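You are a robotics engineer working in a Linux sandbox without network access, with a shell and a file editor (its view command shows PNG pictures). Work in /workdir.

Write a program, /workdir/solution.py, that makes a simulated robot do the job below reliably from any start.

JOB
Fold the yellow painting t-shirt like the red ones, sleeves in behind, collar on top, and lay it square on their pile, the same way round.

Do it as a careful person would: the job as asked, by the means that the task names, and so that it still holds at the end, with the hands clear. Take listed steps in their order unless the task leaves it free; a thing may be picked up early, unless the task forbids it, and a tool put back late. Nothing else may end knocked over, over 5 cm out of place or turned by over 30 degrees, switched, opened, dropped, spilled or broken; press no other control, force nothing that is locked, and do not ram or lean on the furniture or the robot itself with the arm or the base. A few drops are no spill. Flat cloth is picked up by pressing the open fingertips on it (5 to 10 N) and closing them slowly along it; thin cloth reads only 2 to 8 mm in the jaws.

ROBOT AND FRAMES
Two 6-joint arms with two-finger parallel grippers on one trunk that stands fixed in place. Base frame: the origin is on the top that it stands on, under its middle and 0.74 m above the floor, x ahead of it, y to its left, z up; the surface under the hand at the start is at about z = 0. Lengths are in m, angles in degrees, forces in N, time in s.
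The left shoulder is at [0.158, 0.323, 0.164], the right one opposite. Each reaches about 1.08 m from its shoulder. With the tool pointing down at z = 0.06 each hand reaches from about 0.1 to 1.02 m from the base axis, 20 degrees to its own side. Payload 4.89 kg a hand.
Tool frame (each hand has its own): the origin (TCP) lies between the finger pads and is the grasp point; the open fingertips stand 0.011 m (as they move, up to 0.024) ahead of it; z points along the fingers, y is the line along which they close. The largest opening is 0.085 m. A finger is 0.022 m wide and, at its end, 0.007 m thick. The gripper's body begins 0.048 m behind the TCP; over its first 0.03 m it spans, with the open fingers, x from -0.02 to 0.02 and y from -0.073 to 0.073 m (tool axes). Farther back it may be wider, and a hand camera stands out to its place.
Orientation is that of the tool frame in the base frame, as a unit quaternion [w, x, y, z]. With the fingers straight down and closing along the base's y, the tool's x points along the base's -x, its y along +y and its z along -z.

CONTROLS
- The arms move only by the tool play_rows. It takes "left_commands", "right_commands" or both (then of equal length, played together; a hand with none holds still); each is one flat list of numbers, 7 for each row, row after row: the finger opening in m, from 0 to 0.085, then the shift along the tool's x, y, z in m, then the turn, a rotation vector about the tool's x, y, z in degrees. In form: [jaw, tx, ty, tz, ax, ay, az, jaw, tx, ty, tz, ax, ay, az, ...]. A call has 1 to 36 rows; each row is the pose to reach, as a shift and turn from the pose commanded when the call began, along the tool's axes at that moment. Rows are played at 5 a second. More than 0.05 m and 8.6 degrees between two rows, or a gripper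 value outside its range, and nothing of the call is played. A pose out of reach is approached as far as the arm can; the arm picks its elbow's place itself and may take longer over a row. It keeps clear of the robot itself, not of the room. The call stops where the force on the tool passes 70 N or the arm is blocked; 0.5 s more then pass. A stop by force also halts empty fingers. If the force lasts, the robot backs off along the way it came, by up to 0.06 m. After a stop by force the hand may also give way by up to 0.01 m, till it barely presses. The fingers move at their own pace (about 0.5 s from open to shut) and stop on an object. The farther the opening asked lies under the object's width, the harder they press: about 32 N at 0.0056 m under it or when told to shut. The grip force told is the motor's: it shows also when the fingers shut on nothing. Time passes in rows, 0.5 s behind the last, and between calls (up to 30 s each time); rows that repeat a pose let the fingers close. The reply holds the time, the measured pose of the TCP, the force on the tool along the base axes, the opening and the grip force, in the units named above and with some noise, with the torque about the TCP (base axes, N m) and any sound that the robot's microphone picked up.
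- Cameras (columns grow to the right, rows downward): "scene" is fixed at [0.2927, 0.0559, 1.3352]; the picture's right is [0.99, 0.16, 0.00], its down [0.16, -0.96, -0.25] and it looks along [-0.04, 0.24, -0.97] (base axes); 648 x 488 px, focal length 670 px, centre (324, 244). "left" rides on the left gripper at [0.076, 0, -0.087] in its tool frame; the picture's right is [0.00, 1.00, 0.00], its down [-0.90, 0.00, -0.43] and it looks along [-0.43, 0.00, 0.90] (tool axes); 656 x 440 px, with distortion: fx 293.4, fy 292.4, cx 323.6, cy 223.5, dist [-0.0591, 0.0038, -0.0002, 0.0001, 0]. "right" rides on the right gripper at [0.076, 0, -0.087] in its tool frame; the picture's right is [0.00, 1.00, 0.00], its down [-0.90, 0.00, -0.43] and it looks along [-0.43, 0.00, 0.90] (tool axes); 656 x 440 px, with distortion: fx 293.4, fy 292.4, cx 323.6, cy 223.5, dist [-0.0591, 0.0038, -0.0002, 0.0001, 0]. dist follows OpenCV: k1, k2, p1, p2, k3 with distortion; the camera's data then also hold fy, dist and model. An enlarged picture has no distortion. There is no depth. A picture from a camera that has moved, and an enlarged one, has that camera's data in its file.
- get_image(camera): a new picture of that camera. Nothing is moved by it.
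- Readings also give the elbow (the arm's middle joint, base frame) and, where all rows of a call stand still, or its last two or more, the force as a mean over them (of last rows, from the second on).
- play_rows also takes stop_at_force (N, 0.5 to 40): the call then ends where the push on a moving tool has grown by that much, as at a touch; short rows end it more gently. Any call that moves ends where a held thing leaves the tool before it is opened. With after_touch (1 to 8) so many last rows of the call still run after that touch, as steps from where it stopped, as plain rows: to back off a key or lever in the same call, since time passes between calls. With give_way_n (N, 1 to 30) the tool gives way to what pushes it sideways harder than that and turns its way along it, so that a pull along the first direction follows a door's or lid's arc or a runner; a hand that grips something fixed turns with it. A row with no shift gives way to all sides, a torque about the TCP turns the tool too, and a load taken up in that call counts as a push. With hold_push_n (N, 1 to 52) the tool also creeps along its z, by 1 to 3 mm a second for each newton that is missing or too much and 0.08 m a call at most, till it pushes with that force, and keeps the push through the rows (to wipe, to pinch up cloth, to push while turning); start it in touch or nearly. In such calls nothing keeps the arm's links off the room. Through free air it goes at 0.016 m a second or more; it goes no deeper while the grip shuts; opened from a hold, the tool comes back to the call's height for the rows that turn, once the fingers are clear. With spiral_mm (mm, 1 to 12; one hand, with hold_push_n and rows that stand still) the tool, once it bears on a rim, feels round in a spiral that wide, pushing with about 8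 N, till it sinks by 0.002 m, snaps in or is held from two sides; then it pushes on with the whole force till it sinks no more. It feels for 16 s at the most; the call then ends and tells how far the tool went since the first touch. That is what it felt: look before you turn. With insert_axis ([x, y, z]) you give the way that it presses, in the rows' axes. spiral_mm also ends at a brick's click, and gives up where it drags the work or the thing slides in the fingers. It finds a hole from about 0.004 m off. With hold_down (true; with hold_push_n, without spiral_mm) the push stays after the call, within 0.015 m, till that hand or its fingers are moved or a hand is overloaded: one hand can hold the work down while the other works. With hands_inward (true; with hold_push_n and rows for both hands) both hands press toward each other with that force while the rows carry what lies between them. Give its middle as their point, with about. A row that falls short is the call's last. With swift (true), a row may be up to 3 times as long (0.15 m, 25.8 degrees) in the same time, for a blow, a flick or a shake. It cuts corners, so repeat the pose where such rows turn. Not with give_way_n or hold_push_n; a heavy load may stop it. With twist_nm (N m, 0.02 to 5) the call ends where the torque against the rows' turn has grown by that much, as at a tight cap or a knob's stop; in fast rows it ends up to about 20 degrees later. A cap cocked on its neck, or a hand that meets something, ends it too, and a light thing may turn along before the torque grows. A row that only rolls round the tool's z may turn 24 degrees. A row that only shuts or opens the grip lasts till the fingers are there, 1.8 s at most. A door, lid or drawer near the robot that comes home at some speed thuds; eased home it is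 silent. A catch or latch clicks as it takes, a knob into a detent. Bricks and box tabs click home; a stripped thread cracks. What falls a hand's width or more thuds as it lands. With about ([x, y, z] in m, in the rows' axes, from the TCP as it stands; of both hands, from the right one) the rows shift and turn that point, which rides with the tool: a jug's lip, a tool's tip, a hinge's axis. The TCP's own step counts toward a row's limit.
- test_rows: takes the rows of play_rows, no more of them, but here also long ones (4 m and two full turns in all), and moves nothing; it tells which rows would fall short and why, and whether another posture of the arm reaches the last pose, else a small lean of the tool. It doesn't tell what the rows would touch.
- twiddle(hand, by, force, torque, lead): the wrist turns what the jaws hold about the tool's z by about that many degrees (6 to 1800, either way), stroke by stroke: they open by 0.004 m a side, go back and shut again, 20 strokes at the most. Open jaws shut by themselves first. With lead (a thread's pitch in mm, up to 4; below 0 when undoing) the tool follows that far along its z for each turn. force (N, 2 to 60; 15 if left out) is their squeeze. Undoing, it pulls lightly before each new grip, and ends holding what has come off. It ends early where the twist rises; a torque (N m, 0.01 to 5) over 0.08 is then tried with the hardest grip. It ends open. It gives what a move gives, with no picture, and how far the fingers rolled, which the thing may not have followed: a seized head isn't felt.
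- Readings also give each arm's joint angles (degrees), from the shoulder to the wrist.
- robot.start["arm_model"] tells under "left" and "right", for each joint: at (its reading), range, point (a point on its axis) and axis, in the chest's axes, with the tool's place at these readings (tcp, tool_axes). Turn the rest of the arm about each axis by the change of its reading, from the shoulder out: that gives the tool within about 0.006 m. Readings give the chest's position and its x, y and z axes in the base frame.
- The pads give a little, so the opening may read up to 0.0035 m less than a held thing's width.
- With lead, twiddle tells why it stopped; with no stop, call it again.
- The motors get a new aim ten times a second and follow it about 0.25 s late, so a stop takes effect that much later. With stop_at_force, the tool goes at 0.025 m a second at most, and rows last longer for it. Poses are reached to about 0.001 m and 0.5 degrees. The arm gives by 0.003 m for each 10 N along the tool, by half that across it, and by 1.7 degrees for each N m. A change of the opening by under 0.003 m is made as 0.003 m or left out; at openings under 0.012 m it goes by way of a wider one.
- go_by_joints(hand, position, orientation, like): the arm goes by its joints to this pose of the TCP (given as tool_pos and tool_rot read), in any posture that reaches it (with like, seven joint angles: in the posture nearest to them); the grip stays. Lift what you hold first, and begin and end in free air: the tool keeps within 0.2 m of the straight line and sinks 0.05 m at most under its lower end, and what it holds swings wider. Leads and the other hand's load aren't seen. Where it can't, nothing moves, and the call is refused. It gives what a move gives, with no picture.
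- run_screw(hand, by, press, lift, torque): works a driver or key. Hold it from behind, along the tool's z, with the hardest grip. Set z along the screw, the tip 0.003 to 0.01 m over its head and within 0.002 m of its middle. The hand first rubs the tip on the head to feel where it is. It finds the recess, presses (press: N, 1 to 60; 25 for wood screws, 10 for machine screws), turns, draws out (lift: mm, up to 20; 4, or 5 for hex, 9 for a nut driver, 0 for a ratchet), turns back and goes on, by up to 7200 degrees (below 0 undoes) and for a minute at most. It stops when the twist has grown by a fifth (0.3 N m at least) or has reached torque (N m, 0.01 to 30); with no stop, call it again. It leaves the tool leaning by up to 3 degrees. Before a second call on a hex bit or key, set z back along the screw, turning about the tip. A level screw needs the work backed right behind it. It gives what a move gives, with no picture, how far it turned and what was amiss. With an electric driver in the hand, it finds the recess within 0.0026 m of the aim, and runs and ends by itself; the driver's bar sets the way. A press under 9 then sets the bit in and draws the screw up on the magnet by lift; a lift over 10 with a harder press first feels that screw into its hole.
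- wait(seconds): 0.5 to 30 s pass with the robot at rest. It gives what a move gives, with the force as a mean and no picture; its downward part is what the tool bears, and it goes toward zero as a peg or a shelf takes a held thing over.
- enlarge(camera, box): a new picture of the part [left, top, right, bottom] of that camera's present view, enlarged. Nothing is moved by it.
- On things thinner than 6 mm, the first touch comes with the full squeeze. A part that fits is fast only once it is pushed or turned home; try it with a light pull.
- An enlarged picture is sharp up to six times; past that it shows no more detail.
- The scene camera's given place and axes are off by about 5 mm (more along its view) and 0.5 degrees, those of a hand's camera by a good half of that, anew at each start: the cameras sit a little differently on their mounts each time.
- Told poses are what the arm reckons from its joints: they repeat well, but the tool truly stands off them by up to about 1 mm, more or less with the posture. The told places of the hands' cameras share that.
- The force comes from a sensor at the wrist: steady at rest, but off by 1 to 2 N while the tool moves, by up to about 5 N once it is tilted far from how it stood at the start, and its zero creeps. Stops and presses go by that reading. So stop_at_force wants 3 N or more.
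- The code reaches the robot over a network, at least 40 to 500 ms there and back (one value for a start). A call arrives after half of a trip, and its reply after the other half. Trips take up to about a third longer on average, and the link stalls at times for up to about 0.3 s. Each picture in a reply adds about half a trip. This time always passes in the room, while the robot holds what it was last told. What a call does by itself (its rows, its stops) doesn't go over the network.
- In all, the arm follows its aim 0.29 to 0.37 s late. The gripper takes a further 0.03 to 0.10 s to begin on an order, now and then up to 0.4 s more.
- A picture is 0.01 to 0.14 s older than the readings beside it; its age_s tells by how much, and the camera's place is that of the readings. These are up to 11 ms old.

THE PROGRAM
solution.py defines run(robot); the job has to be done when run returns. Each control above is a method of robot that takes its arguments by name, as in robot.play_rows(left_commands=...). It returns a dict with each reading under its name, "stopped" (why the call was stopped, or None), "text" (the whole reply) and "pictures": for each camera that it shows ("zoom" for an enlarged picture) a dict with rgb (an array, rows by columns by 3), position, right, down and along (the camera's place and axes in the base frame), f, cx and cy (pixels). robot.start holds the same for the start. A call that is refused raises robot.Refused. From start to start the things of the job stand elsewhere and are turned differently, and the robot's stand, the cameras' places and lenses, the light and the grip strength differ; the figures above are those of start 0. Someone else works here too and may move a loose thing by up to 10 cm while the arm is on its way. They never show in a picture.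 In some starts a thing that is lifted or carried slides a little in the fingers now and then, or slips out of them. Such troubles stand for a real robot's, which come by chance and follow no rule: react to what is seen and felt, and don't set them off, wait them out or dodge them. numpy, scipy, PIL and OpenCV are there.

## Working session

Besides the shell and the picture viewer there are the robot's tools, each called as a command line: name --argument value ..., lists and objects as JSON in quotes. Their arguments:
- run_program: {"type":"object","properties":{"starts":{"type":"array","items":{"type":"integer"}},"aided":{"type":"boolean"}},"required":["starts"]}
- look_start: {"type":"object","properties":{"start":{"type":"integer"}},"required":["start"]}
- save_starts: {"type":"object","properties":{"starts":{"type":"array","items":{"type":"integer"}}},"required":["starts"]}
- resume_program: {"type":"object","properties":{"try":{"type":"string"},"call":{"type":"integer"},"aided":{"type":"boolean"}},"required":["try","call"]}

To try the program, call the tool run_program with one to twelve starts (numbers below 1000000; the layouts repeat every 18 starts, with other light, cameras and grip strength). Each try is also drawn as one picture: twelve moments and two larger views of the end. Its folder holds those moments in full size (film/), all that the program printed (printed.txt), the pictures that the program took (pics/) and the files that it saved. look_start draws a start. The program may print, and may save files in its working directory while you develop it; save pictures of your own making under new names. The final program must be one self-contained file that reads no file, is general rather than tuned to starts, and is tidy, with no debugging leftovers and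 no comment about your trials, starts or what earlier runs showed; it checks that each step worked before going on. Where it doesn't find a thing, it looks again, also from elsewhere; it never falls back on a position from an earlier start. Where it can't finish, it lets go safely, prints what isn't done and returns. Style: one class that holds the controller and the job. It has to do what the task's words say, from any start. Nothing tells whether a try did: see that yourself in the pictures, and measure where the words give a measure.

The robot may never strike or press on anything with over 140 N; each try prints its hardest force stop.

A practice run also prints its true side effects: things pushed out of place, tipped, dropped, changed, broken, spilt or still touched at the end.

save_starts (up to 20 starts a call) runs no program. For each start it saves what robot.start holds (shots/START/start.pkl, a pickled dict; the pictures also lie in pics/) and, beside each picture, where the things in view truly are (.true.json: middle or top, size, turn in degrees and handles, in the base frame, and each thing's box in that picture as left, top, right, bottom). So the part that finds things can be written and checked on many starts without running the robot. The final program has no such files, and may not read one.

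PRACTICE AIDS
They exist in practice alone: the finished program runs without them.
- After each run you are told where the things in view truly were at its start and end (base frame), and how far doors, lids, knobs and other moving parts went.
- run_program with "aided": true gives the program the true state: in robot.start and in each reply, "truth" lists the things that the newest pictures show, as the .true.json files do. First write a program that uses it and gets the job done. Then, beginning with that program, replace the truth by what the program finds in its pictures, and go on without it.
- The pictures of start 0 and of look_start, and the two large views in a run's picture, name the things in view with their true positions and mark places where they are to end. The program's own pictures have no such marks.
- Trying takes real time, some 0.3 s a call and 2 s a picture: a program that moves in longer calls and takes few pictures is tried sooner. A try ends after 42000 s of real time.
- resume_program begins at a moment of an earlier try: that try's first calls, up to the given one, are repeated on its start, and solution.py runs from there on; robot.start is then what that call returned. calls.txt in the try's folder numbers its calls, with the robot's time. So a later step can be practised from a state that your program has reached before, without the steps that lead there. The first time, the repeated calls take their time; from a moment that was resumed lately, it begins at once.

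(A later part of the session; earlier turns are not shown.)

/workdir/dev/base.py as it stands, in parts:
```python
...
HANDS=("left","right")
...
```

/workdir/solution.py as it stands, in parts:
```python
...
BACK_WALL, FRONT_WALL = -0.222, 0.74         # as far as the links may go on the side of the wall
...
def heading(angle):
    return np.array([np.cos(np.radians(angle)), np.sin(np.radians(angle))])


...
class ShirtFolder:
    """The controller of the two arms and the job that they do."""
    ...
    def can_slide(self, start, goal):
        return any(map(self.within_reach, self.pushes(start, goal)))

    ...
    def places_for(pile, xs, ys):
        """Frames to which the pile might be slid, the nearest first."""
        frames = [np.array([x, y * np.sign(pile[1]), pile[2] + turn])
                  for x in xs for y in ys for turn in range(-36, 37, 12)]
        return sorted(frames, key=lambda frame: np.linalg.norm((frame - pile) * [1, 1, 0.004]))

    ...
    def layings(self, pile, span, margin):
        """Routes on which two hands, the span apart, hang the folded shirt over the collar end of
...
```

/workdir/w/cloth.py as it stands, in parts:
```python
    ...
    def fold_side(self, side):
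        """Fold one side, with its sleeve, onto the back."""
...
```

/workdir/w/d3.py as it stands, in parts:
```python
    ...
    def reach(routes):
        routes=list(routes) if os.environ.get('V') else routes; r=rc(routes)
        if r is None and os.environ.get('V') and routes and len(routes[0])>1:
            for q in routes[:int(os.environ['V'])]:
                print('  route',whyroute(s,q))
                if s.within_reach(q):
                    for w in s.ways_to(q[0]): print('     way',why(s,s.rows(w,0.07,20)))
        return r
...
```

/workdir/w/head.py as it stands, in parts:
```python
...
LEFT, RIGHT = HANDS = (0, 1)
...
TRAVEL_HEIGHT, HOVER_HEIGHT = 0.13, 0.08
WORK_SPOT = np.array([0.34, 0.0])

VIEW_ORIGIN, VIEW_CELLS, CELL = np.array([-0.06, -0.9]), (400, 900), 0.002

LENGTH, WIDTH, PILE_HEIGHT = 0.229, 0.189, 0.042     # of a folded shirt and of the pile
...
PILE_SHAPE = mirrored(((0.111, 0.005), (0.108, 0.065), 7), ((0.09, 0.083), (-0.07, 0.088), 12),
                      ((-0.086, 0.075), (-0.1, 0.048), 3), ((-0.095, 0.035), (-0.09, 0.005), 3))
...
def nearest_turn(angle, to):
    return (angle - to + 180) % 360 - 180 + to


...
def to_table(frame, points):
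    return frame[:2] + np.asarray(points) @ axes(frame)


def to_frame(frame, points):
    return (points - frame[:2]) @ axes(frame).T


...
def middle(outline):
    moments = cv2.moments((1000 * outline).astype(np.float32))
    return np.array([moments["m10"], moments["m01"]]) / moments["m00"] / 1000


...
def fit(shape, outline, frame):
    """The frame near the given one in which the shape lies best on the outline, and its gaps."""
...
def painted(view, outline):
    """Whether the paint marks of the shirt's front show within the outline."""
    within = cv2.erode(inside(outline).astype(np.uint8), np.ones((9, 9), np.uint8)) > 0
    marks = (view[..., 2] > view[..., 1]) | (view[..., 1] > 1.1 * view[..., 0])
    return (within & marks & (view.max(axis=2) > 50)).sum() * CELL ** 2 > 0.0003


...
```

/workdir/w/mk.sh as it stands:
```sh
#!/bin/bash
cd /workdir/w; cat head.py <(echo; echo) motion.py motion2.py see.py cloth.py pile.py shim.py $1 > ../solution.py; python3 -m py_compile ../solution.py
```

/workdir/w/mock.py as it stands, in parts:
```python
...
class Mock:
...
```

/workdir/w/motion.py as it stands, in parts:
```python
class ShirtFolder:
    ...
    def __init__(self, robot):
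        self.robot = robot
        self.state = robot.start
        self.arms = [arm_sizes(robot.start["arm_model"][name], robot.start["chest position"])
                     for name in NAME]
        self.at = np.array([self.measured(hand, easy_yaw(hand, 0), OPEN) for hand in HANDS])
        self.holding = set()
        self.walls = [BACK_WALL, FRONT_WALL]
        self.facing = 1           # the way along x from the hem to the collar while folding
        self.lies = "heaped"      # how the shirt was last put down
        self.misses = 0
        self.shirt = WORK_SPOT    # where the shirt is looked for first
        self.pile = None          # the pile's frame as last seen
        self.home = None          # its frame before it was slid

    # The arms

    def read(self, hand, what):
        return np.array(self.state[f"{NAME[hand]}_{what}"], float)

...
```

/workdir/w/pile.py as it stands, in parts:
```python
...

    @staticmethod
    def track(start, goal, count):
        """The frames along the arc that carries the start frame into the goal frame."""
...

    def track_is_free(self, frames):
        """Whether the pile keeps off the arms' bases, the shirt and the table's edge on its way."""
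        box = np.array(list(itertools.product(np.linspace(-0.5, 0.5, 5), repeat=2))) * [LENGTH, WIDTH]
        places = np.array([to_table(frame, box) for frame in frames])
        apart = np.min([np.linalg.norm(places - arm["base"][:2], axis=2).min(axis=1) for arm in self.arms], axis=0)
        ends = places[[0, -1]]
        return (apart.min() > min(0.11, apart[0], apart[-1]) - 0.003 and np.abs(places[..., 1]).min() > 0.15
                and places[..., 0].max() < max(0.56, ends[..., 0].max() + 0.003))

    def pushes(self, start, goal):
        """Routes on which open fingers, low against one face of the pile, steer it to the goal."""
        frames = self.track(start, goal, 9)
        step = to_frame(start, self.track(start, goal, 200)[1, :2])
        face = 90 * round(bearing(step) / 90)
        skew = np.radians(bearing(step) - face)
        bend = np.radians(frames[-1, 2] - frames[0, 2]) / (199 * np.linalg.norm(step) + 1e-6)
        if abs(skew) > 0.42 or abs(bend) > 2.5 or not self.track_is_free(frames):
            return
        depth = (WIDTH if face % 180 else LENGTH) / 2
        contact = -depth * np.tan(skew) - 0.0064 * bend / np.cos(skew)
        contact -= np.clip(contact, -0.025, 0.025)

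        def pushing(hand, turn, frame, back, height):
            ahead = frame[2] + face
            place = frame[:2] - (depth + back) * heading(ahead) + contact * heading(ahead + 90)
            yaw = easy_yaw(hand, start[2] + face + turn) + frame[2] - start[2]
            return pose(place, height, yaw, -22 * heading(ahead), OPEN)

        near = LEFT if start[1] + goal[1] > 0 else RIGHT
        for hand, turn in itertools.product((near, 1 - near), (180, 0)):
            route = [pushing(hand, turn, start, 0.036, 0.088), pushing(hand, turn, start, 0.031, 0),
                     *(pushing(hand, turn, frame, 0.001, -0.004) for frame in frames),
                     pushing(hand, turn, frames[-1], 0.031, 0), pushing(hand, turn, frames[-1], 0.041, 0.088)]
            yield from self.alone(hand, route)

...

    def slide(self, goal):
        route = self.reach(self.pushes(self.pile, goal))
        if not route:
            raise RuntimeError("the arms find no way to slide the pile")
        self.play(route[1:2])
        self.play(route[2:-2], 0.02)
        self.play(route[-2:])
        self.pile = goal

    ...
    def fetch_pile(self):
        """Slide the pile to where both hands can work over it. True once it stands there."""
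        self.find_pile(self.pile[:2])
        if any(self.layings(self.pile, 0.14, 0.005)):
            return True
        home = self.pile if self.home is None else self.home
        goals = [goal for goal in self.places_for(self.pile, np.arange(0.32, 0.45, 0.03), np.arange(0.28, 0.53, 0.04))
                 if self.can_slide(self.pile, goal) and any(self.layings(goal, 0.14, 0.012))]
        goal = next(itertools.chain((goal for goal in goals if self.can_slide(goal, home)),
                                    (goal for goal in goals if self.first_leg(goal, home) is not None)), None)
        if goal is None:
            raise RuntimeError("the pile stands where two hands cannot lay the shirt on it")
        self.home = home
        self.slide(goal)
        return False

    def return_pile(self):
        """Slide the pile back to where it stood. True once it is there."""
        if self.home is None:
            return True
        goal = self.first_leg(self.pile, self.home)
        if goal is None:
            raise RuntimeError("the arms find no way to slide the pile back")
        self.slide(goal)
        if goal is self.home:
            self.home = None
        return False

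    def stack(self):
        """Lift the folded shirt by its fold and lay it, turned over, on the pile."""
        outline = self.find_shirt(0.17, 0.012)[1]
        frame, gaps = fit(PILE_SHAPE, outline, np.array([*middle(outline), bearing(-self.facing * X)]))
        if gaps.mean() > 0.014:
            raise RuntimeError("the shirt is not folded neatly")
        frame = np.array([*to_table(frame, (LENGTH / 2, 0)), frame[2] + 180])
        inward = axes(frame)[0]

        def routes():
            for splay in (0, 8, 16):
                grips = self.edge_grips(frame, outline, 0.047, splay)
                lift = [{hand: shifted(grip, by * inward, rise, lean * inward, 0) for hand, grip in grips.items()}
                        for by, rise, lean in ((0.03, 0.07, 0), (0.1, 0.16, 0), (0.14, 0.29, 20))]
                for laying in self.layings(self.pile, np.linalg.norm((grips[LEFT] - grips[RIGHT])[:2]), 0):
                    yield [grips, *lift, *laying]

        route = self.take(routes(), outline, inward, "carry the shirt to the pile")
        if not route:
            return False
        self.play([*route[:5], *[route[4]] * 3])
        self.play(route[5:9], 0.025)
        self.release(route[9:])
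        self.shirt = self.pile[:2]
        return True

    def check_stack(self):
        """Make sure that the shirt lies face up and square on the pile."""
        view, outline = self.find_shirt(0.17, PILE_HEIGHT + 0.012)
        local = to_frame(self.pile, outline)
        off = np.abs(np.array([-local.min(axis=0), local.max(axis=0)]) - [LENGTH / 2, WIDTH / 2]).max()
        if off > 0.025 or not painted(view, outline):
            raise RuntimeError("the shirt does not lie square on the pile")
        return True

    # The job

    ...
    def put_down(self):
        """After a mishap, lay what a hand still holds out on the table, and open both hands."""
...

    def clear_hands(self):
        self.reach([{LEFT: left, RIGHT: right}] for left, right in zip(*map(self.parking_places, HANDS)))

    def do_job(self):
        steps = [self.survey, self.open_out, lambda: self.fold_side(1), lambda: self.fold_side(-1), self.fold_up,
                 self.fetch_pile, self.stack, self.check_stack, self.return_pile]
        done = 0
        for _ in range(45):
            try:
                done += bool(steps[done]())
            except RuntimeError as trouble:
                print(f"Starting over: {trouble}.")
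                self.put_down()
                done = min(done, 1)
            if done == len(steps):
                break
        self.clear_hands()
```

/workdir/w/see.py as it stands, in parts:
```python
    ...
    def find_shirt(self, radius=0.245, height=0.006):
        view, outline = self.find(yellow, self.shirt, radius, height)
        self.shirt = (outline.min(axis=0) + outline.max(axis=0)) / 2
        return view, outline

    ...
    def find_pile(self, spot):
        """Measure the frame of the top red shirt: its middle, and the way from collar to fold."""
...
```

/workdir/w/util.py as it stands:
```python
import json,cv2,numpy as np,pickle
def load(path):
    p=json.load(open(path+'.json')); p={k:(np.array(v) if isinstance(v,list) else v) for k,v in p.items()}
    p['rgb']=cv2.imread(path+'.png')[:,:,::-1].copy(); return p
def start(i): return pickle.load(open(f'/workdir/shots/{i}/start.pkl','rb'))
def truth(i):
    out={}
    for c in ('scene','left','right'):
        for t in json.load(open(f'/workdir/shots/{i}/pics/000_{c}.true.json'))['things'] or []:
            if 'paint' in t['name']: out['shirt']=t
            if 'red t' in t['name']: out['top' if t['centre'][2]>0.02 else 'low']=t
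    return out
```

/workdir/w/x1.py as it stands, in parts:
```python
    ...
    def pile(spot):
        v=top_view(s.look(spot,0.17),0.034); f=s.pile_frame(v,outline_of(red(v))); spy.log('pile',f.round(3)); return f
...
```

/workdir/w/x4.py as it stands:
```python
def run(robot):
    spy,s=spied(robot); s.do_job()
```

```bash
cd /workdir/w; cat > d5.py <<'E'
from mock import *; from why import *
G=runpy.run_path('/workdir/solution.py'); globals().update({k:v for k,v in G.items() if k[0]!='_'})
for i in map(int,sys.argv[1:]):
    T=truth(i)['top']; pile=np.array([*T['centre'][:2],T['yaw']-90]); s=ShirtFolder(Mock(i,[]))
    s.facing=1 if heading(pile[2])[0]>0 else -1; s.walls=[BACK_WALL,9] if s.facing>0 else [-9,FRONT_WALL]
    for g in s.places_for(pile,np.arange(0.32,0.56,0.03),np.arange(0.28,0.57,0.04)):
        a=s.can_slide(pile,g)
        if a: print(i,g,'back',s.can_slide(g,pile),[any(s.layings(g,0.14,m)) for m in (0,0.005,0.012)])
    print('layable',[g.round(2).tolist() for g in s.places_for(pile,np.arange(0.32,0.56,0.03),np.arange(0.28,0.57,0.04))[:250] if any(s.layings(g,0.14,0.012))][:14])
E
python3 d5.py 7 11
```

```text
7 [   0.32   -0.56 -145.  ] back True [False, False, False]
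7 [   0.35   -0.56 -145.  ] back True [False, False, False]
7 [   0.38   -0.56 -157.  ] back True [False, False, False]
7 [   0.38   -0.56 -145.  ] back True [False, False, False]
7 [   0.35   -0.52 -145.  ] back True [False, False, False]
7 [   0.41   -0.56 -157.  ] back True [False, False, False]
7 [   0.38   -0.52 -145.  ] back True [False, False, False]
7 [   0.41   -0.56 -145.  ] back True [False, False, False]
7 [   0.38   -0.52 -133.  ] back True [False, False, False]
7 [   0.41   -0.56 -133.  ] back True [False, False, False]
7 [   0.41   -0.52 -145.  ] back True [False, False, False]
7 [   0.44   -0.56 -157.  ] back True [False, False, False]
7 [   0.38   -0.48 -145.  ] back True [False, False, False]
7 [   0.35   -0.48 -133.  ] back True [False, False, False]
7 [   0.44   -0.56 -145.  ] back True [False, False, False]
7 [   0.41   -0.52 -133.  ] back True [False, False, False]
7 [   0.38   -0.48 -133.  ] back True [False, False, False]
7 [   0.44   -0.56 -133.  ] back True [False, False, False]
7 [   0.44   -0.52 -145.  ] back True [False, False, False]
7 [   0.41   -0.48 -145.  ] back True [False, False, False]
7 [   0.47   -0.56 -157.  ] back True [False, False, False]
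7 [   0.47   -0.56 -145.  ] back True [False, False, False]
7 [   0.44   -0.52 -133.  ] back True [False, False, False]
7 [   0.41   -0.48 -133.  ] back True [False, False, False]
7 [   0.47   -0.52 -157.  ] back True [False, False, False]
7 [   0.44   -0.48 -145.  ] back True [False, False, False]
7 [   0.47   -0.56 -133.  ] back True [False, False, False]
7 [   0.47   -0.52 -145.  ] back True [False, False, False]
7 [   0.38   -0.44 -133.  ] back True [False, False, False]
7 [   0.5    -0.56 -157.  ] back False [False, False, False]
7 [   0.44   -0.48 -133.  ] back True [False, False, False]
7 [   0.5    -0.56 -169.  ] back False [True, True, True]
7 [   0.5    -0.56 -145.  ] back True [False, False, False]
7 [   0.47   -0.52 -133.  ] back True [False, False, False]
7 [   0.41   -0.44 -133.  ] back True [False, False, False]
7 [   0.47   -0.48 -145.  ] back True [False, False, False]
7 [   0.5    -0.52 -157.  ] back False [True, True, False]
7 [   0.44   -0.44 -145.  ] back True [False, False, False]
7 [   0.5    -0.56 -133.  ] back True [False, False, False]
7 [   0.5    -0.52 -145.  ] back True [False, False, False]
7 [   0.47   -0.48 -133.  ] back True [False, False, False]
7 [   0.44   -0.44 -133.  ] back True [False, False, False]
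7 [   0.53   -0.56 -157.  ] back False [False, False, False]
7 [   0.5    -0.52 -133.  ] back True [False, False, False]
7 [   0.41   -0.44 -121.  ] back True [False, False, False]
7 [   0.53   -0.56 -169.  ] back False [False, False, False]
7 [   0.53   -0.56 -145.  ] back False [False, False, False]
7 [   0.5    -0.48 -145.  ] back True [True, False, False]
7 [   0.47   -0.44 -145.  ] back True [False, False, False]
7 [   0.41   -0.4  -133.  ] back True [False, False, False]
7 [   0.53   -0.52 -157.  ] back False [True, True, True]
7 [   0.53   -0.56 -133.  ] back False [False, False, False]
7 [   0.47   -0.48 -121.  ] back True [False, False, False]
7 [   0.38   -0.4  -121.  ] back True [False, False, False]
7 [   0.53   -0.52 -145.  ] back False [False, False, False]
7 [   0.44   -0.44 -121.  ] back True [False, False, False]
7 [   0.5    -0.48 -133.  ] back True [False, False, False]
7 [   0.47   -0.44 -133.  ] back True [False, False, False]
7 [   0.5    -0.52 -121.  ] back True [False, False, False]
7 [   0.53   -0.52 -133.  ] back True [False, False, False]
7 [   0.44   -0.4  -133.  ] back True [False, False, False]
7 [   0.56   -0.56 -157.  ] back False [False, False, False]
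7 [   0.53   -0.48 -157.  ] back False [True, True, True]
7 [   0.41   -0.4  -121.  ] back True [False, False, False]
7 [   0.5    -0.44 -145.  ] back True [True, False, False]
7 [   0.56   -0.56 -169.  ] back False [False, False, False]
7 [   0.56   -0.56 -145.  ] back False [False, False, False]
7 [   0.53   -0.48 -145.  ] back False [True, True, True]
7 [   0.5    -0.48 -121.  ] back True [False, False, False]
7 [   0.47   -0.44 -121.  ] back True [False, False, False]
7 [   0.56   -0.52 -157.  ] back False [True, True, True]
7 [   0.5    -0.44 -133.  ] back True [False, False, False]
7 [   0.56   -0.56 -133.  ] back False [False, False, False]
7 [   0.56   -0.52 -145.  ] back False [True, True, True]
7 [   0.53   -0.48 -133.  ] back True [False, False, False]
7 [   0.53   -0.52 -121.  ] back True [False, False, False]
7 [   0.44   -0.4  -121.  ] back True [False, False, False]
7 [   0.47   -0.4  -133.  ] back True [False, False, False]
7 [   0.56   -0.52 -133.  ] back False [False, False, False]
7 [   0.53   -0.44 -145.  ] back False [True, True, True]
7 [   0.56   -0.48 -157.  ] back False [True, True, True]
7 [   0.5   -0.4 -145. ] back True [True, True, True]
7 [   0.44   -0.36 -133.  ] back True [False, False, False]
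7 [   0.5    -0.44 -121.  ] back True [False, False, False]
7 [   0.56   -0.48 -145.  ] back False [True, True, True]
7 [   0.41   -0.36 -121.  ] back True [False, False, False]
7 [   0.53   -0.48 -121.  ] back True [False, False, False]
7 [   0.47   -0.4  -121.  ] back True [False, False, False]
7 [   0.53   -0.44 -133.  ] back True [True, True, False]
7 [   0.5   -0.4 -133. ] back True [True, False, False]
7 [   0.56   -0.48 -133.  ] back False [False, False, False]
7 [   0.56   -0.52 -121.  ] back False [False, False, False]
7 [   0.44   -0.36 -121.  ] back True [False, False, False]
7 [   0.47   -0.36 -133.  ] back True [True, True, False]
7 [   0.53   -0.4  -145.  ] back False [True, True, True]
7 [   0.56   -0.44 -145.  ] back False [True, True, True]
7 [   0.53   -0.44 -121.  ] back True [False, False, False]
7 [   0.5   -0.4 -121. ] back True [False, False, False]
7 [   0.56   -0.48 -121.  ] back True [False, False, False]
7 [   0.53   -0.4  -133.  ] back True [True, True, True]
7 [   0.56   -0.44 -133.  ] back False [True, True, True]
7 [   0.47   -0.36 -121.  ] back True [False, False, False]
7 [   0.41   -0.32 -121.  ] back True [False, False, False]
7 [   0.5    -0.36 -133.  ] back True [True, True, False]
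7 [   0.56   -0.4  -145.  ] back False [True, True, True]
7 [   0.53   -0.4  -121.  ] back True [False, False, False]
7 [   0.56   -0.44 -121.  ] back True [False, False, False]
7 [   0.44   -0.32 -121.  ] back True [False, False, False]
7 [   0.47   -0.32 -133.  ] back True [True, True, True]
7 [   0.5    -0.36 -121.  ] back True [False, False, False]
7 [   0.56   -0.4  -133.  ] back False [True, True, True]
7 [   0.53   -0.36 -133.  ] back True [True, True, True]
7 [   0.47   -0.32 -121.  ] back True [True, False, False]
7 [   0.5    -0.32 -133.  ] back True [True, True, True]
7 [   0.56   -0.4  -121.  ] back True [False, False, False]
7 [   0.53   -0.36 -121.  ] back True [False, False, False]
7 [   0.56   -0.36 -133.  ] back False [False, False, True]
7 [   0.5    -0.32 -121.  ] back True [True, True, False]
7 [   0.53   -0.32 -133.  ] back True [True, True, True]
7 [   0.56   -0.36 -121.  ] back True [False, False, False]
7 [   0.53   -0.32 -121.  ] back True [False, False, True]
7 [   0.56   -0.32 -133.  ] back False [False, False, False]
7 [   0.56   -0.32 -121.  ] back True [False, False, False]
layable [[0.44, -0.56, -181.0], [0.41, -0.56, -193.0], [0.44, -0.52, -181.0], [0.41, -0.52, -193.0], [0.44, -0.56, -193.0], [0.47, -0.56, -181.0], [0.47, -0.52, -169.0], [0.44, -0.48, -181.0], [0.5, -0.56, -169.0], [0.44, -0.52, -193.0], [0.41, -0.48, -193.0], [0.47, -0.52, -181.0], [0.47, -0.48, -169.0], [0.44, -0.44, -169.0]]
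11 [   0.32   -0.56 -140.  ] back True [False, False, False]
11 [   0.35   -0.56 -152.  ] back True [False, False, False]
11 [   0.35   -0.56 -140.  ] back True [False, False, False]
11 [   0.38   -0.56 -152.  ] back True [False, False, False]
11 [   0.38   -0.56 -140.  ] back True [False, False, False]
11 [   0.35   -0.52 -140.  ] back True [False, False, False]
11 [   0.32   -0.52 -128.  ] back True [False, False, False]
11 [   0.38   -0.56 -128.  ] back True [False, False, False]
11 [   0.41   -0.56 -152.  ] back True [False, False, False]
11 [   0.38   -0.52 -152.  ] back True [False, False, False]
11 [   0.41   -0.56 -140.  ] back True [False, False, False]
11 [   0.35   -0.52 -128.  ] back True [False, False, False]
11 [   0.38   -0.52 -140.  ] back True [False, False, False]
11 [   0.41   -0.56 -128.  ] back True [False, False, False]
11 [   0.38   -0.52 -128.  ] back True [False, False, False]
11 [   0.41   -0.52 -152.  ] back True [False, False, False]
11 [   0.44   -0.56 -152.  ] back True [False, False, False]
11 [   0.41   -0.52 -140.  ] back True [False, False, False]
11 [   0.44   -0.56 -140.  ] back True [False, False, False]
11 [   0.35   -0.48 -128.  ] back True [False, False, False]
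11 [   0.38   -0.48 -140.  ] back True [False, False, False]
11 [   0.41   -0.52 -128.  ] back True [False, False, False]
11 [   0.44   -0.56 -128.  ] back True [False, False, False]
11 [   0.44   -0.52 -152.  ] back True [False, False, False]
11 [   0.47   -0.56 -152.  ] back True [False, False, False]
11 [   0.44   -0.52 -140.  ] back True [False, False, False]
11 [   0.38   -0.48 -128.  ] back True [False, False, False]
11 [   0.47   -0.56 -164.  ] back True [False, False, False]
11 [   0.47   -0.56 -140.  ] back True [False, False, False]
11 [   0.41   -0.48 -140.  ] back True [False, False, False]
11 [   0.44   -0.52 -128.  ] back True [False, False, False]
11 [   0.47   -0.56 -128.  ] back True [False, False, False]
11 [   0.41   -0.48 -128.  ] back True [False, False, False]
11 [   0.47   -0.52 -152.  ] back True [False, False, False]
11 [   0.47   -0.52 -140.  ] back True [False, False, False]
11 [   0.44   -0.48 -140.  ] back True [False, False, False]
11 [   0.5    -0.56 -152.  ] back False [False, False, False]
11 [   0.5    -0.56 -164.  ] back False [True, True, True]
11 [   0.5    -0.56 -140.  ] back True [False, False, False]
11 [   0.38   -0.44 -128.  ] back True [False, False, False]
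11 [   0.44   -0.52 -116.  ] back True [False, False, False]
11 [   0.47   -0.52 -128.  ] back True [False, False, False]
11 [   0.41   -0.44 -140.  ] back True [False, False, False]
11 [   0.47   -0.56 -116.  ] back True [False, False, False]
11 [   0.44   -0.48 -128.  ] back True [False, False, False]
11 [   0.41   -0.48 -116.  ] back True [False, False, False]
11 [   0.35   -0.44 -116.  ] back True [False, False, False]
11 [   0.5    -0.56 -128.  ] back True [False, False, False]
11 [   0.47   -0.48 -152.  ] back True [False, False, False]
11 [   0.5    -0.52 -152.  ] back False [True, True, False]
11 [   0.47   -0.48 -140.  ] back True [False, False, False]
11 [   0.41   -0.44 -128.  ] back True [False, False, False]
11 [   0.5    -0.52 -140.  ] back True [False, False, False]
11 [   0.38   -0.44 -116.  ] back True [False, False, False]
11 [   0.53   -0.56 -152.  ] back False [False, False, False]
11 [   0.44   -0.44 -140.  ] back True [False, False, False]
11 [   0.47   -0.52 -116.  ] back True [False, False, False]
11 [   0.44   -0.48 -116.  ] back True [False, False, False]
11 [   0.53   -0.56 -164.  ] back False [False, False, False]
11 [   0.53   -0.56 -140.  ] back False [False, False, False]
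11 [   0.47   -0.48 -128.  ] back True [False, False, False]
11 [   0.5    -0.52 -128.  ] back True [False, False, False]
11 [   0.5    -0.56 -116.  ] back True [False, False, False]
11 [   0.38   -0.4  -128.  ] back True [False, False, False]
11 [   0.44   -0.44 -128.  ] back True [False, False, False]
11 [   0.41   -0.44 -116.  ] back True [False, False, False]
11 [   0.5    -0.48 -152.  ] back False [True, True, False]
11 [   0.53   -0.56 -176.  ] back False [False, False, False]
11 [   0.53   -0.56 -128.  ] back True [False, False, False]
11 [   0.5    -0.48 -140.  ] back True [False, False, False]
11 [   0.53   -0.52 -152.  ] back False [True, True, False]
11 [   0.35   -0.4  -116.  ] back True [False, False, False]
11 [   0.53   -0.52 -164.  ] back False [True, True, True]
11 [   0.53   -0.52 -140.  ] back False [False, False, False]
11 [   0.47   -0.44 -140.  ] back True [False, False, False]
11 [   0.47   -0.48 -116.  ] back True [False, False, False]
11 [   0.5    -0.52 -116.  ] back True [False, False, False]
11 [   0.41   -0.4  -128.  ] back True [False, False, False]
11 [   0.5    -0.48 -128.  ] back True [False, False, False]
11 [   0.56   -0.56 -152.  ] back False [False, False, False]
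11 [   0.38   -0.4  -116.  ] back True [False, False, False]
11 [   0.44   -0.44 -116.  ] back True [False, False, False]
11 [   0.53   -0.52 -128.  ] back True [False, False, False]
11 [   0.47   -0.44 -128.  ] back True [False, False, False]
11 [   0.56   -0.56 -164.  ] back False [False, False, False]
11 [   0.56   -0.56 -140.  ] back False [False, False, False]
11 [   0.44   -0.4  -140.  ] back True [False, False, False]
11 [   0.53   -0.48 -152.  ] back False [True, True, True]
11 [   0.5    -0.44 -152.  ] back False [True, True, True]
11 [   0.53   -0.48 -140.  ] back False [True, True, True]
11 [   0.56   -0.56 -176.  ] back False [False, False, False]
11 [   0.56   -0.56 -128.  ] back False [False, False, False]
11 [   0.44   -0.4  -128.  ] back True [False, False, False]
11 [   0.5    -0.44 -140.  ] back True [True, False, False]
11 [   0.41   -0.4  -116.  ] back True [False, False, False]
11 [   0.5    -0.48 -116.  ] back True [False, False, False]
11 [   0.56   -0.52 -152.  ] back False [True, True, True]
11 [   0.56   -0.52 -164.  ] back False [True, True, True]
11 [   0.56   -0.52 -140.  ] back False [True, True, False]
11 [   0.53   -0.52 -116.  ] back True [False, False, False]
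11 [   0.47   -0.44 -116.  ] back True [False, False, False]
11 [   0.47   -0.4  -140.  ] back True [True, False, False]
11 [   0.53   -0.48 -128.  ] back True [False, False, False]
11 [   0.5    -0.44 -128.  ] back True [False, False, False]
11 [   0.56   -0.52 -128.  ] back False [False, False, False]
11 [   0.44   -0.4  -116.  ] back True [False, False, False]
11 [   0.41   -0.36 -128.  ] back True [False, False, False]
11 [   0.47   -0.4  -128.  ] back True [False, False, False]
11 [   0.53   -0.44 -152.  ] back False [True, True, True]
11 [   0.38   -0.36 -116.  ] back True [False, False, False]
11 [   0.56   -0.48 -152.  ] back False [True, True, True]
11 [   0.53   -0.44 -140.  ] back False [True, True, True]
11 [   0.56   -0.48 -164.  ] back False [True, True, True]
11 [   0.56   -0.48 -140.  ] back False [True, True, False]
11 [   0.53   -0.48 -116.  ] back True [False, False, False]
11 [   0.5    -0.44 -116.  ] back True [False, False, False]
11 [   0.5   -0.4 -140. ] back True [True, True, False]
11 [   0.56   -0.52 -116.  ] back True [False, False, False]
11 [   0.44   -0.36 -128.  ] back True [False, False, False]
11 [   0.53   -0.44 -128.  ] back True [False, False, False]
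11 [   0.41   -0.36 -116.  ] back True [False, False, False]
11 [   0.47   -0.4  -116.  ] back True [False, False, False]
11 [   0.56   -0.48 -128.  ] back True [False, False, False]
11 [   0.5   -0.4 -128. ] back True [False, False, False]
11 [   0.47   -0.36 -140.  ] back True [True, True, True]
11 [   0.56   -0.44 -152.  ] back False [True, True, True]
11 [   0.44   -0.36 -116.  ] back True [False, False, False]
11 [   0.56   -0.44 -140.  ] back False [True, True, True]
11 [   0.53   -0.44 -116.  ] back True [False, False, False]
11 [   0.56   -0.48 -116.  ] back True [False, False, False]
11 [   0.47   -0.36 -128.  ] back True [False, False, False]
11 [   0.53   -0.4  -140.  ] back False [True, True, True]
11 [   0.5   -0.4 -116. ] back True [False, False, False]
11 [   0.38   -0.32 -116.  ] back True [False, False, False]
11 [   0.56   -0.44 -128.  ] back True [False, False, False]
11 [   0.53   -0.4  -128.  ] back True [True, True, False]
11 [   0.5    -0.36 -140.  ] back True [True, True, True]
11 [   0.47   -0.36 -116.  ] back True [False, False, False]
11 [   0.44   -0.32 -128.  ] back True [False, False, False]
11 [   0.41   -0.32 -116.  ] back True [False, False, False]
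11 [   0.5    -0.36 -128.  ] back True [True, True, False]
11 [   0.56   -0.4  -152.  ] back False [True, True, True]
11 [   0.56   -0.44 -116.  ] back True [False, False, False]
11 [   0.56   -0.4  -140.  ] back False [True, True, True]
11 [   0.53   -0.4  -116.  ] back True [False, False, False]
11 [   0.53   -0.36 -140.  ] back False [True, True, True]
11 [   0.44   -0.32 -116.  ] back True [False, False, False]
11 [   0.56   -0.4  -128.  ] back True [True, True, True]
11 [   0.5    -0.36 -116.  ] back True [False, False, False]
11 [   0.47   -0.32 -128.  ] back True [True, True, True]
11 [   0.53   -0.36 -128.  ] back True [True, True, True]
11 [   0.5    -0.32 -140.  ] back True [True, True, True]
11 [   0.56   -0.4  -116.  ] back True [False, False, False]
11 [   0.47   -0.32 -116.  ] back True [False, False, False]
11 [   0.5    -0.32 -128.  ] back True [True, True, True]
11 [   0.56   -0.36 -140.  ] back False [True, True, True]
11 [   0.53   -0.36 -116.  ] back True [False, False, False]
11 [   0.56   -0.36 -128.  ] back True [True, True, True]
11 [   0.53   -0.32 -140.  ] back False [True, True, True]
11 [   0.5    -0.32 -116.  ] back True [False, False, False]
11 [   0.53   -0.32 -128.  ] back True [True, True, True]
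11 [   0.56   -0.36 -116.  ] back True [False, False, False]
11 [   0.56   -0.32 -140.  ] back False [True, True, True]
11 [   0.53   -0.32 -116.  ] back True [False, False, False]
11 [   0.56   -0.32 -128.  ] back True [False, False, True]
11 [   0.56   -0.32 -116.  ] back True [False, False, False]
layable [[0.44, -0.52, -176.0], [0.44, -0.56, -188.0], [0.47, -0.56, -176.0], [0.5, -0.56, -164.0], [0.44, -0.52, -188.0], [0.47, -0.52, -176.0], [0.47, -0.56, -188.0], [0.44, -0.48, -176.0], [0.41, -0.48, -188.0], [0.5, -0.56, -176.0], [0.47, -0.48, -164.0], [0.5, -0.52, -164.0], [0.47, -0.52, -188.0], [0.44, -0.48, -188.0]]
```

```bash
cd /workdir/w; python3 - <<'E'
c=open('pile.py').read()
a=c.index('    def track_is_free('); b=c.index('    def pushes')
c=c[:a]+'''    def clearance(self, pile):
        """How far a pile in that frame keeps off the arms' bases, the shirt and the table's end."""
        x, y = to_table(pile, [*itertools.product(*np.linspace(-0.5, 0.5, 5) * [[LENGTH], [WIDTH]])]).T
        bases = min(np.hypot(x - arm["base"][0], y - arm["base"][1]).min() for arm in self.arms)
        return min(bases - 0.11, np.abs(y).min() - 0.17, (0.56 if self.facing > 0 else 0.68) - x.max())

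'''+c[b:]
c=c.replace('''        if abs(skew) > 0.42 or abs(bend) > 2.5 or not self.track_is_free(frames):
            return
''','''        if abs(skew) > 0.42 or abs(bend) > 2.5:
            return
        clear = [self.clearance(frame) + 0.003 for frame in frames]
        if min(clear) < min(0, clear[0] - 0.003, clear[-1] - 0.003):
            return
''')
a=c.index('    @staticmethod\n    def places_for'); b=c.index('    def slide(')
c=c[:a]+'''    def places_for(self, pile):
        """Frames to which the pile might be slid, none farther aside than it, the nearest first."""
        frames = [np.array([x, pile[1] - np.sign(pile[1]) * inward, pile[2] + turn]) for x in np.arange(0.32, 0.54, 0.03)
                  for inward in np.arange(0, 0.37, 0.04) for turn in range(-36, 37, 12)]
        return sorted((frame for frame in frames if self.clearance(frame) > 0),
                      key=lambda frame: np.linalg.norm((frame - pile) * [1, 1, 0.004]))

    def first_leg(self, start, goal):
        """Where to slide the pile first to get it to the goal in two pushes at most, or None."""
        if self.can_slide(start, goal):
            return goal
        return next((halt for halt in self.places_for(goal) if np.linalg.norm((halt - start)[:2]) > 0.04
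                     and self.can_slide(halt, goal) and self.can_slide(start, halt)), None)

'''+c[b:]
c=c.replace("self.places_for(self.pile, np.arange(0.32, 0.45, 0.03), np.arange(0.28, 0.53, 0.04))","self.places_for(self.pile)")
a=c.index('    def return_pile'); b=c.index('    def stack(')
c=c[:a]+'''    def return_pile(self):
        """Slide the pile back toward where it stood. True once it is there."""
        if self.home is None:
            return True
        if self.stacked:
            self.pile = self.top_shirt()[2]
        else:
            self.find_pile(self.pile[:2])
        if np.linalg.norm((self.pile - self.home)[:2]) < 0.025 and abs(nearest_turn(self.pile[2] - self.home[2], 0)) < 12:
            return True
        goal = self.first_leg(self.pile, self.home)
        if goal is None:
            raise RuntimeError("the arms find no way to slide the pile back")
        self.slide(goal)
        return False

'''+c[b:]
a=c.index('    def check_stack'); b=c.index('    # The job')
c=c[:a]+'''    def top_shirt(self):
        """The view, the outline and the frame of the yellow shirt on the pile."""
        self.shirt = self.pile[:2]
        view, outline = self.find_shirt(0.17, PILE_HEIGHT + 0.012)
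        return view, outline, fit(PILE_SHAPE, outline, np.array([*middle(outline), self.pile[2]]))[0]

    def check_stack(self):
        """Make sure that the shirt lies face up and square on the pile."""
        view, outline, _ = self.top_shirt()
        local = to_frame(self.pile, outline)
        off = np.abs(np.array([-local.min(axis=0), local.max(axis=0)]) - [LENGTH / 2, WIDTH / 2]).max()
        if off > 0.025 or not painted(view, outline):
            raise RuntimeError("the shirt does not lie square on the pile")
        self.stacked = True
        return True

'''+c[b:]
a=c.index('    def clear_hands')
c=c[:a]+'''    def clear_hands(self):
        return self.reach([{LEFT: left, RIGHT: right}] for left, right in zip(*map(self.parking_places, HANDS)))

    def carry_out(self, steps, moves):
        """Repeat each step till it reports success; after a mishap begin again with the first.
        True if all steps were done within so many moves."""
        done, mishap = 0, False
        for _ in range(moves):
            try:
                if mishap:
                    self.put_down()
                mishap = False
                done += bool(steps[done]())
            except RuntimeError as trouble:
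                print(f"Starting over: {trouble}.")
                done, mishap = 0, True
            if done == len(steps):
                return True
        return False

    def do_job(self):
        if self.carry_out([self.survey], 3):
            self.carry_out([self.open_out, lambda: self.fold_side(1), lambda: self.fold_side(-1), self.fold_up,
                            self.fetch_pile, self.stack, self.check_stack], MOVES)
        if not self.stacked:
            print("Not done: the yellow shirt does not lie folded on the pile.")
        if not self.carry_out([self.return_pile], 5):
            print("Not done: the pile is not back in its place.")
        self.carry_out([self.clear_hands], 2)
'''
c=c.replace("        self.shirt = self.pile[:2]\n        return True\n","        return True\n")
open('pile.py','w').write(c)
m=open('motion.py').read()
m=m.replace("        self.home = None          # its frame before it was slid\n","        self.home = None          # its frame before it was slid\n        self.stacked = False\n")
open('motion.py','w').write(m)
h=open('head.py').read()
h=h.replace("WORK_SPOT = np.array([0.34, 0.0])\n","WORK_SPOT = np.array([0.34, 0.0])\nMOVES = 17\n")
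open('head.py','w').write(h)
E
./mk.sh x4.py; python3 d3.py 3 5 7 11 13 15 | sed 's/|.*L-87[^|]*|/|/' | cut -c1-330
```

```text
3 230 6.4 R136/0 | slide [  0.38  -0.39 158.24] | L-85/0 R94/0 | slide [  0.35  -0.59 182.24] | slide [  0.27  -0.59 182.24]
5 213 2.7 L-34/20 | slide [0.32 0.38 3.81] | L-86/0 R93/0 | slide [0.29 0.46 3.81]
7 221 7.8 R140/0 | slide [  0.53  -0.39 227.14] | L-85/0 R94/0 | slide [  0.25  -0.63 203.14]
11 218 9.6 R-41/0 | slide [  0.47  -0.36 220.32] | L-85/0 R94/0 | slide [  0.24  -0.68 208.32]
13 215 3.6 L-73/0 | slide [ 0.32  0.46 18.01] | L-86/0 R93/0 | slide [ 0.29  0.5  18.01]
15 215 2.8 L-59/35 | slide [ 0.38  0.49 20.88] | L-86/0 R93/0 | slide [ 0.37  0.61 32.88]
```

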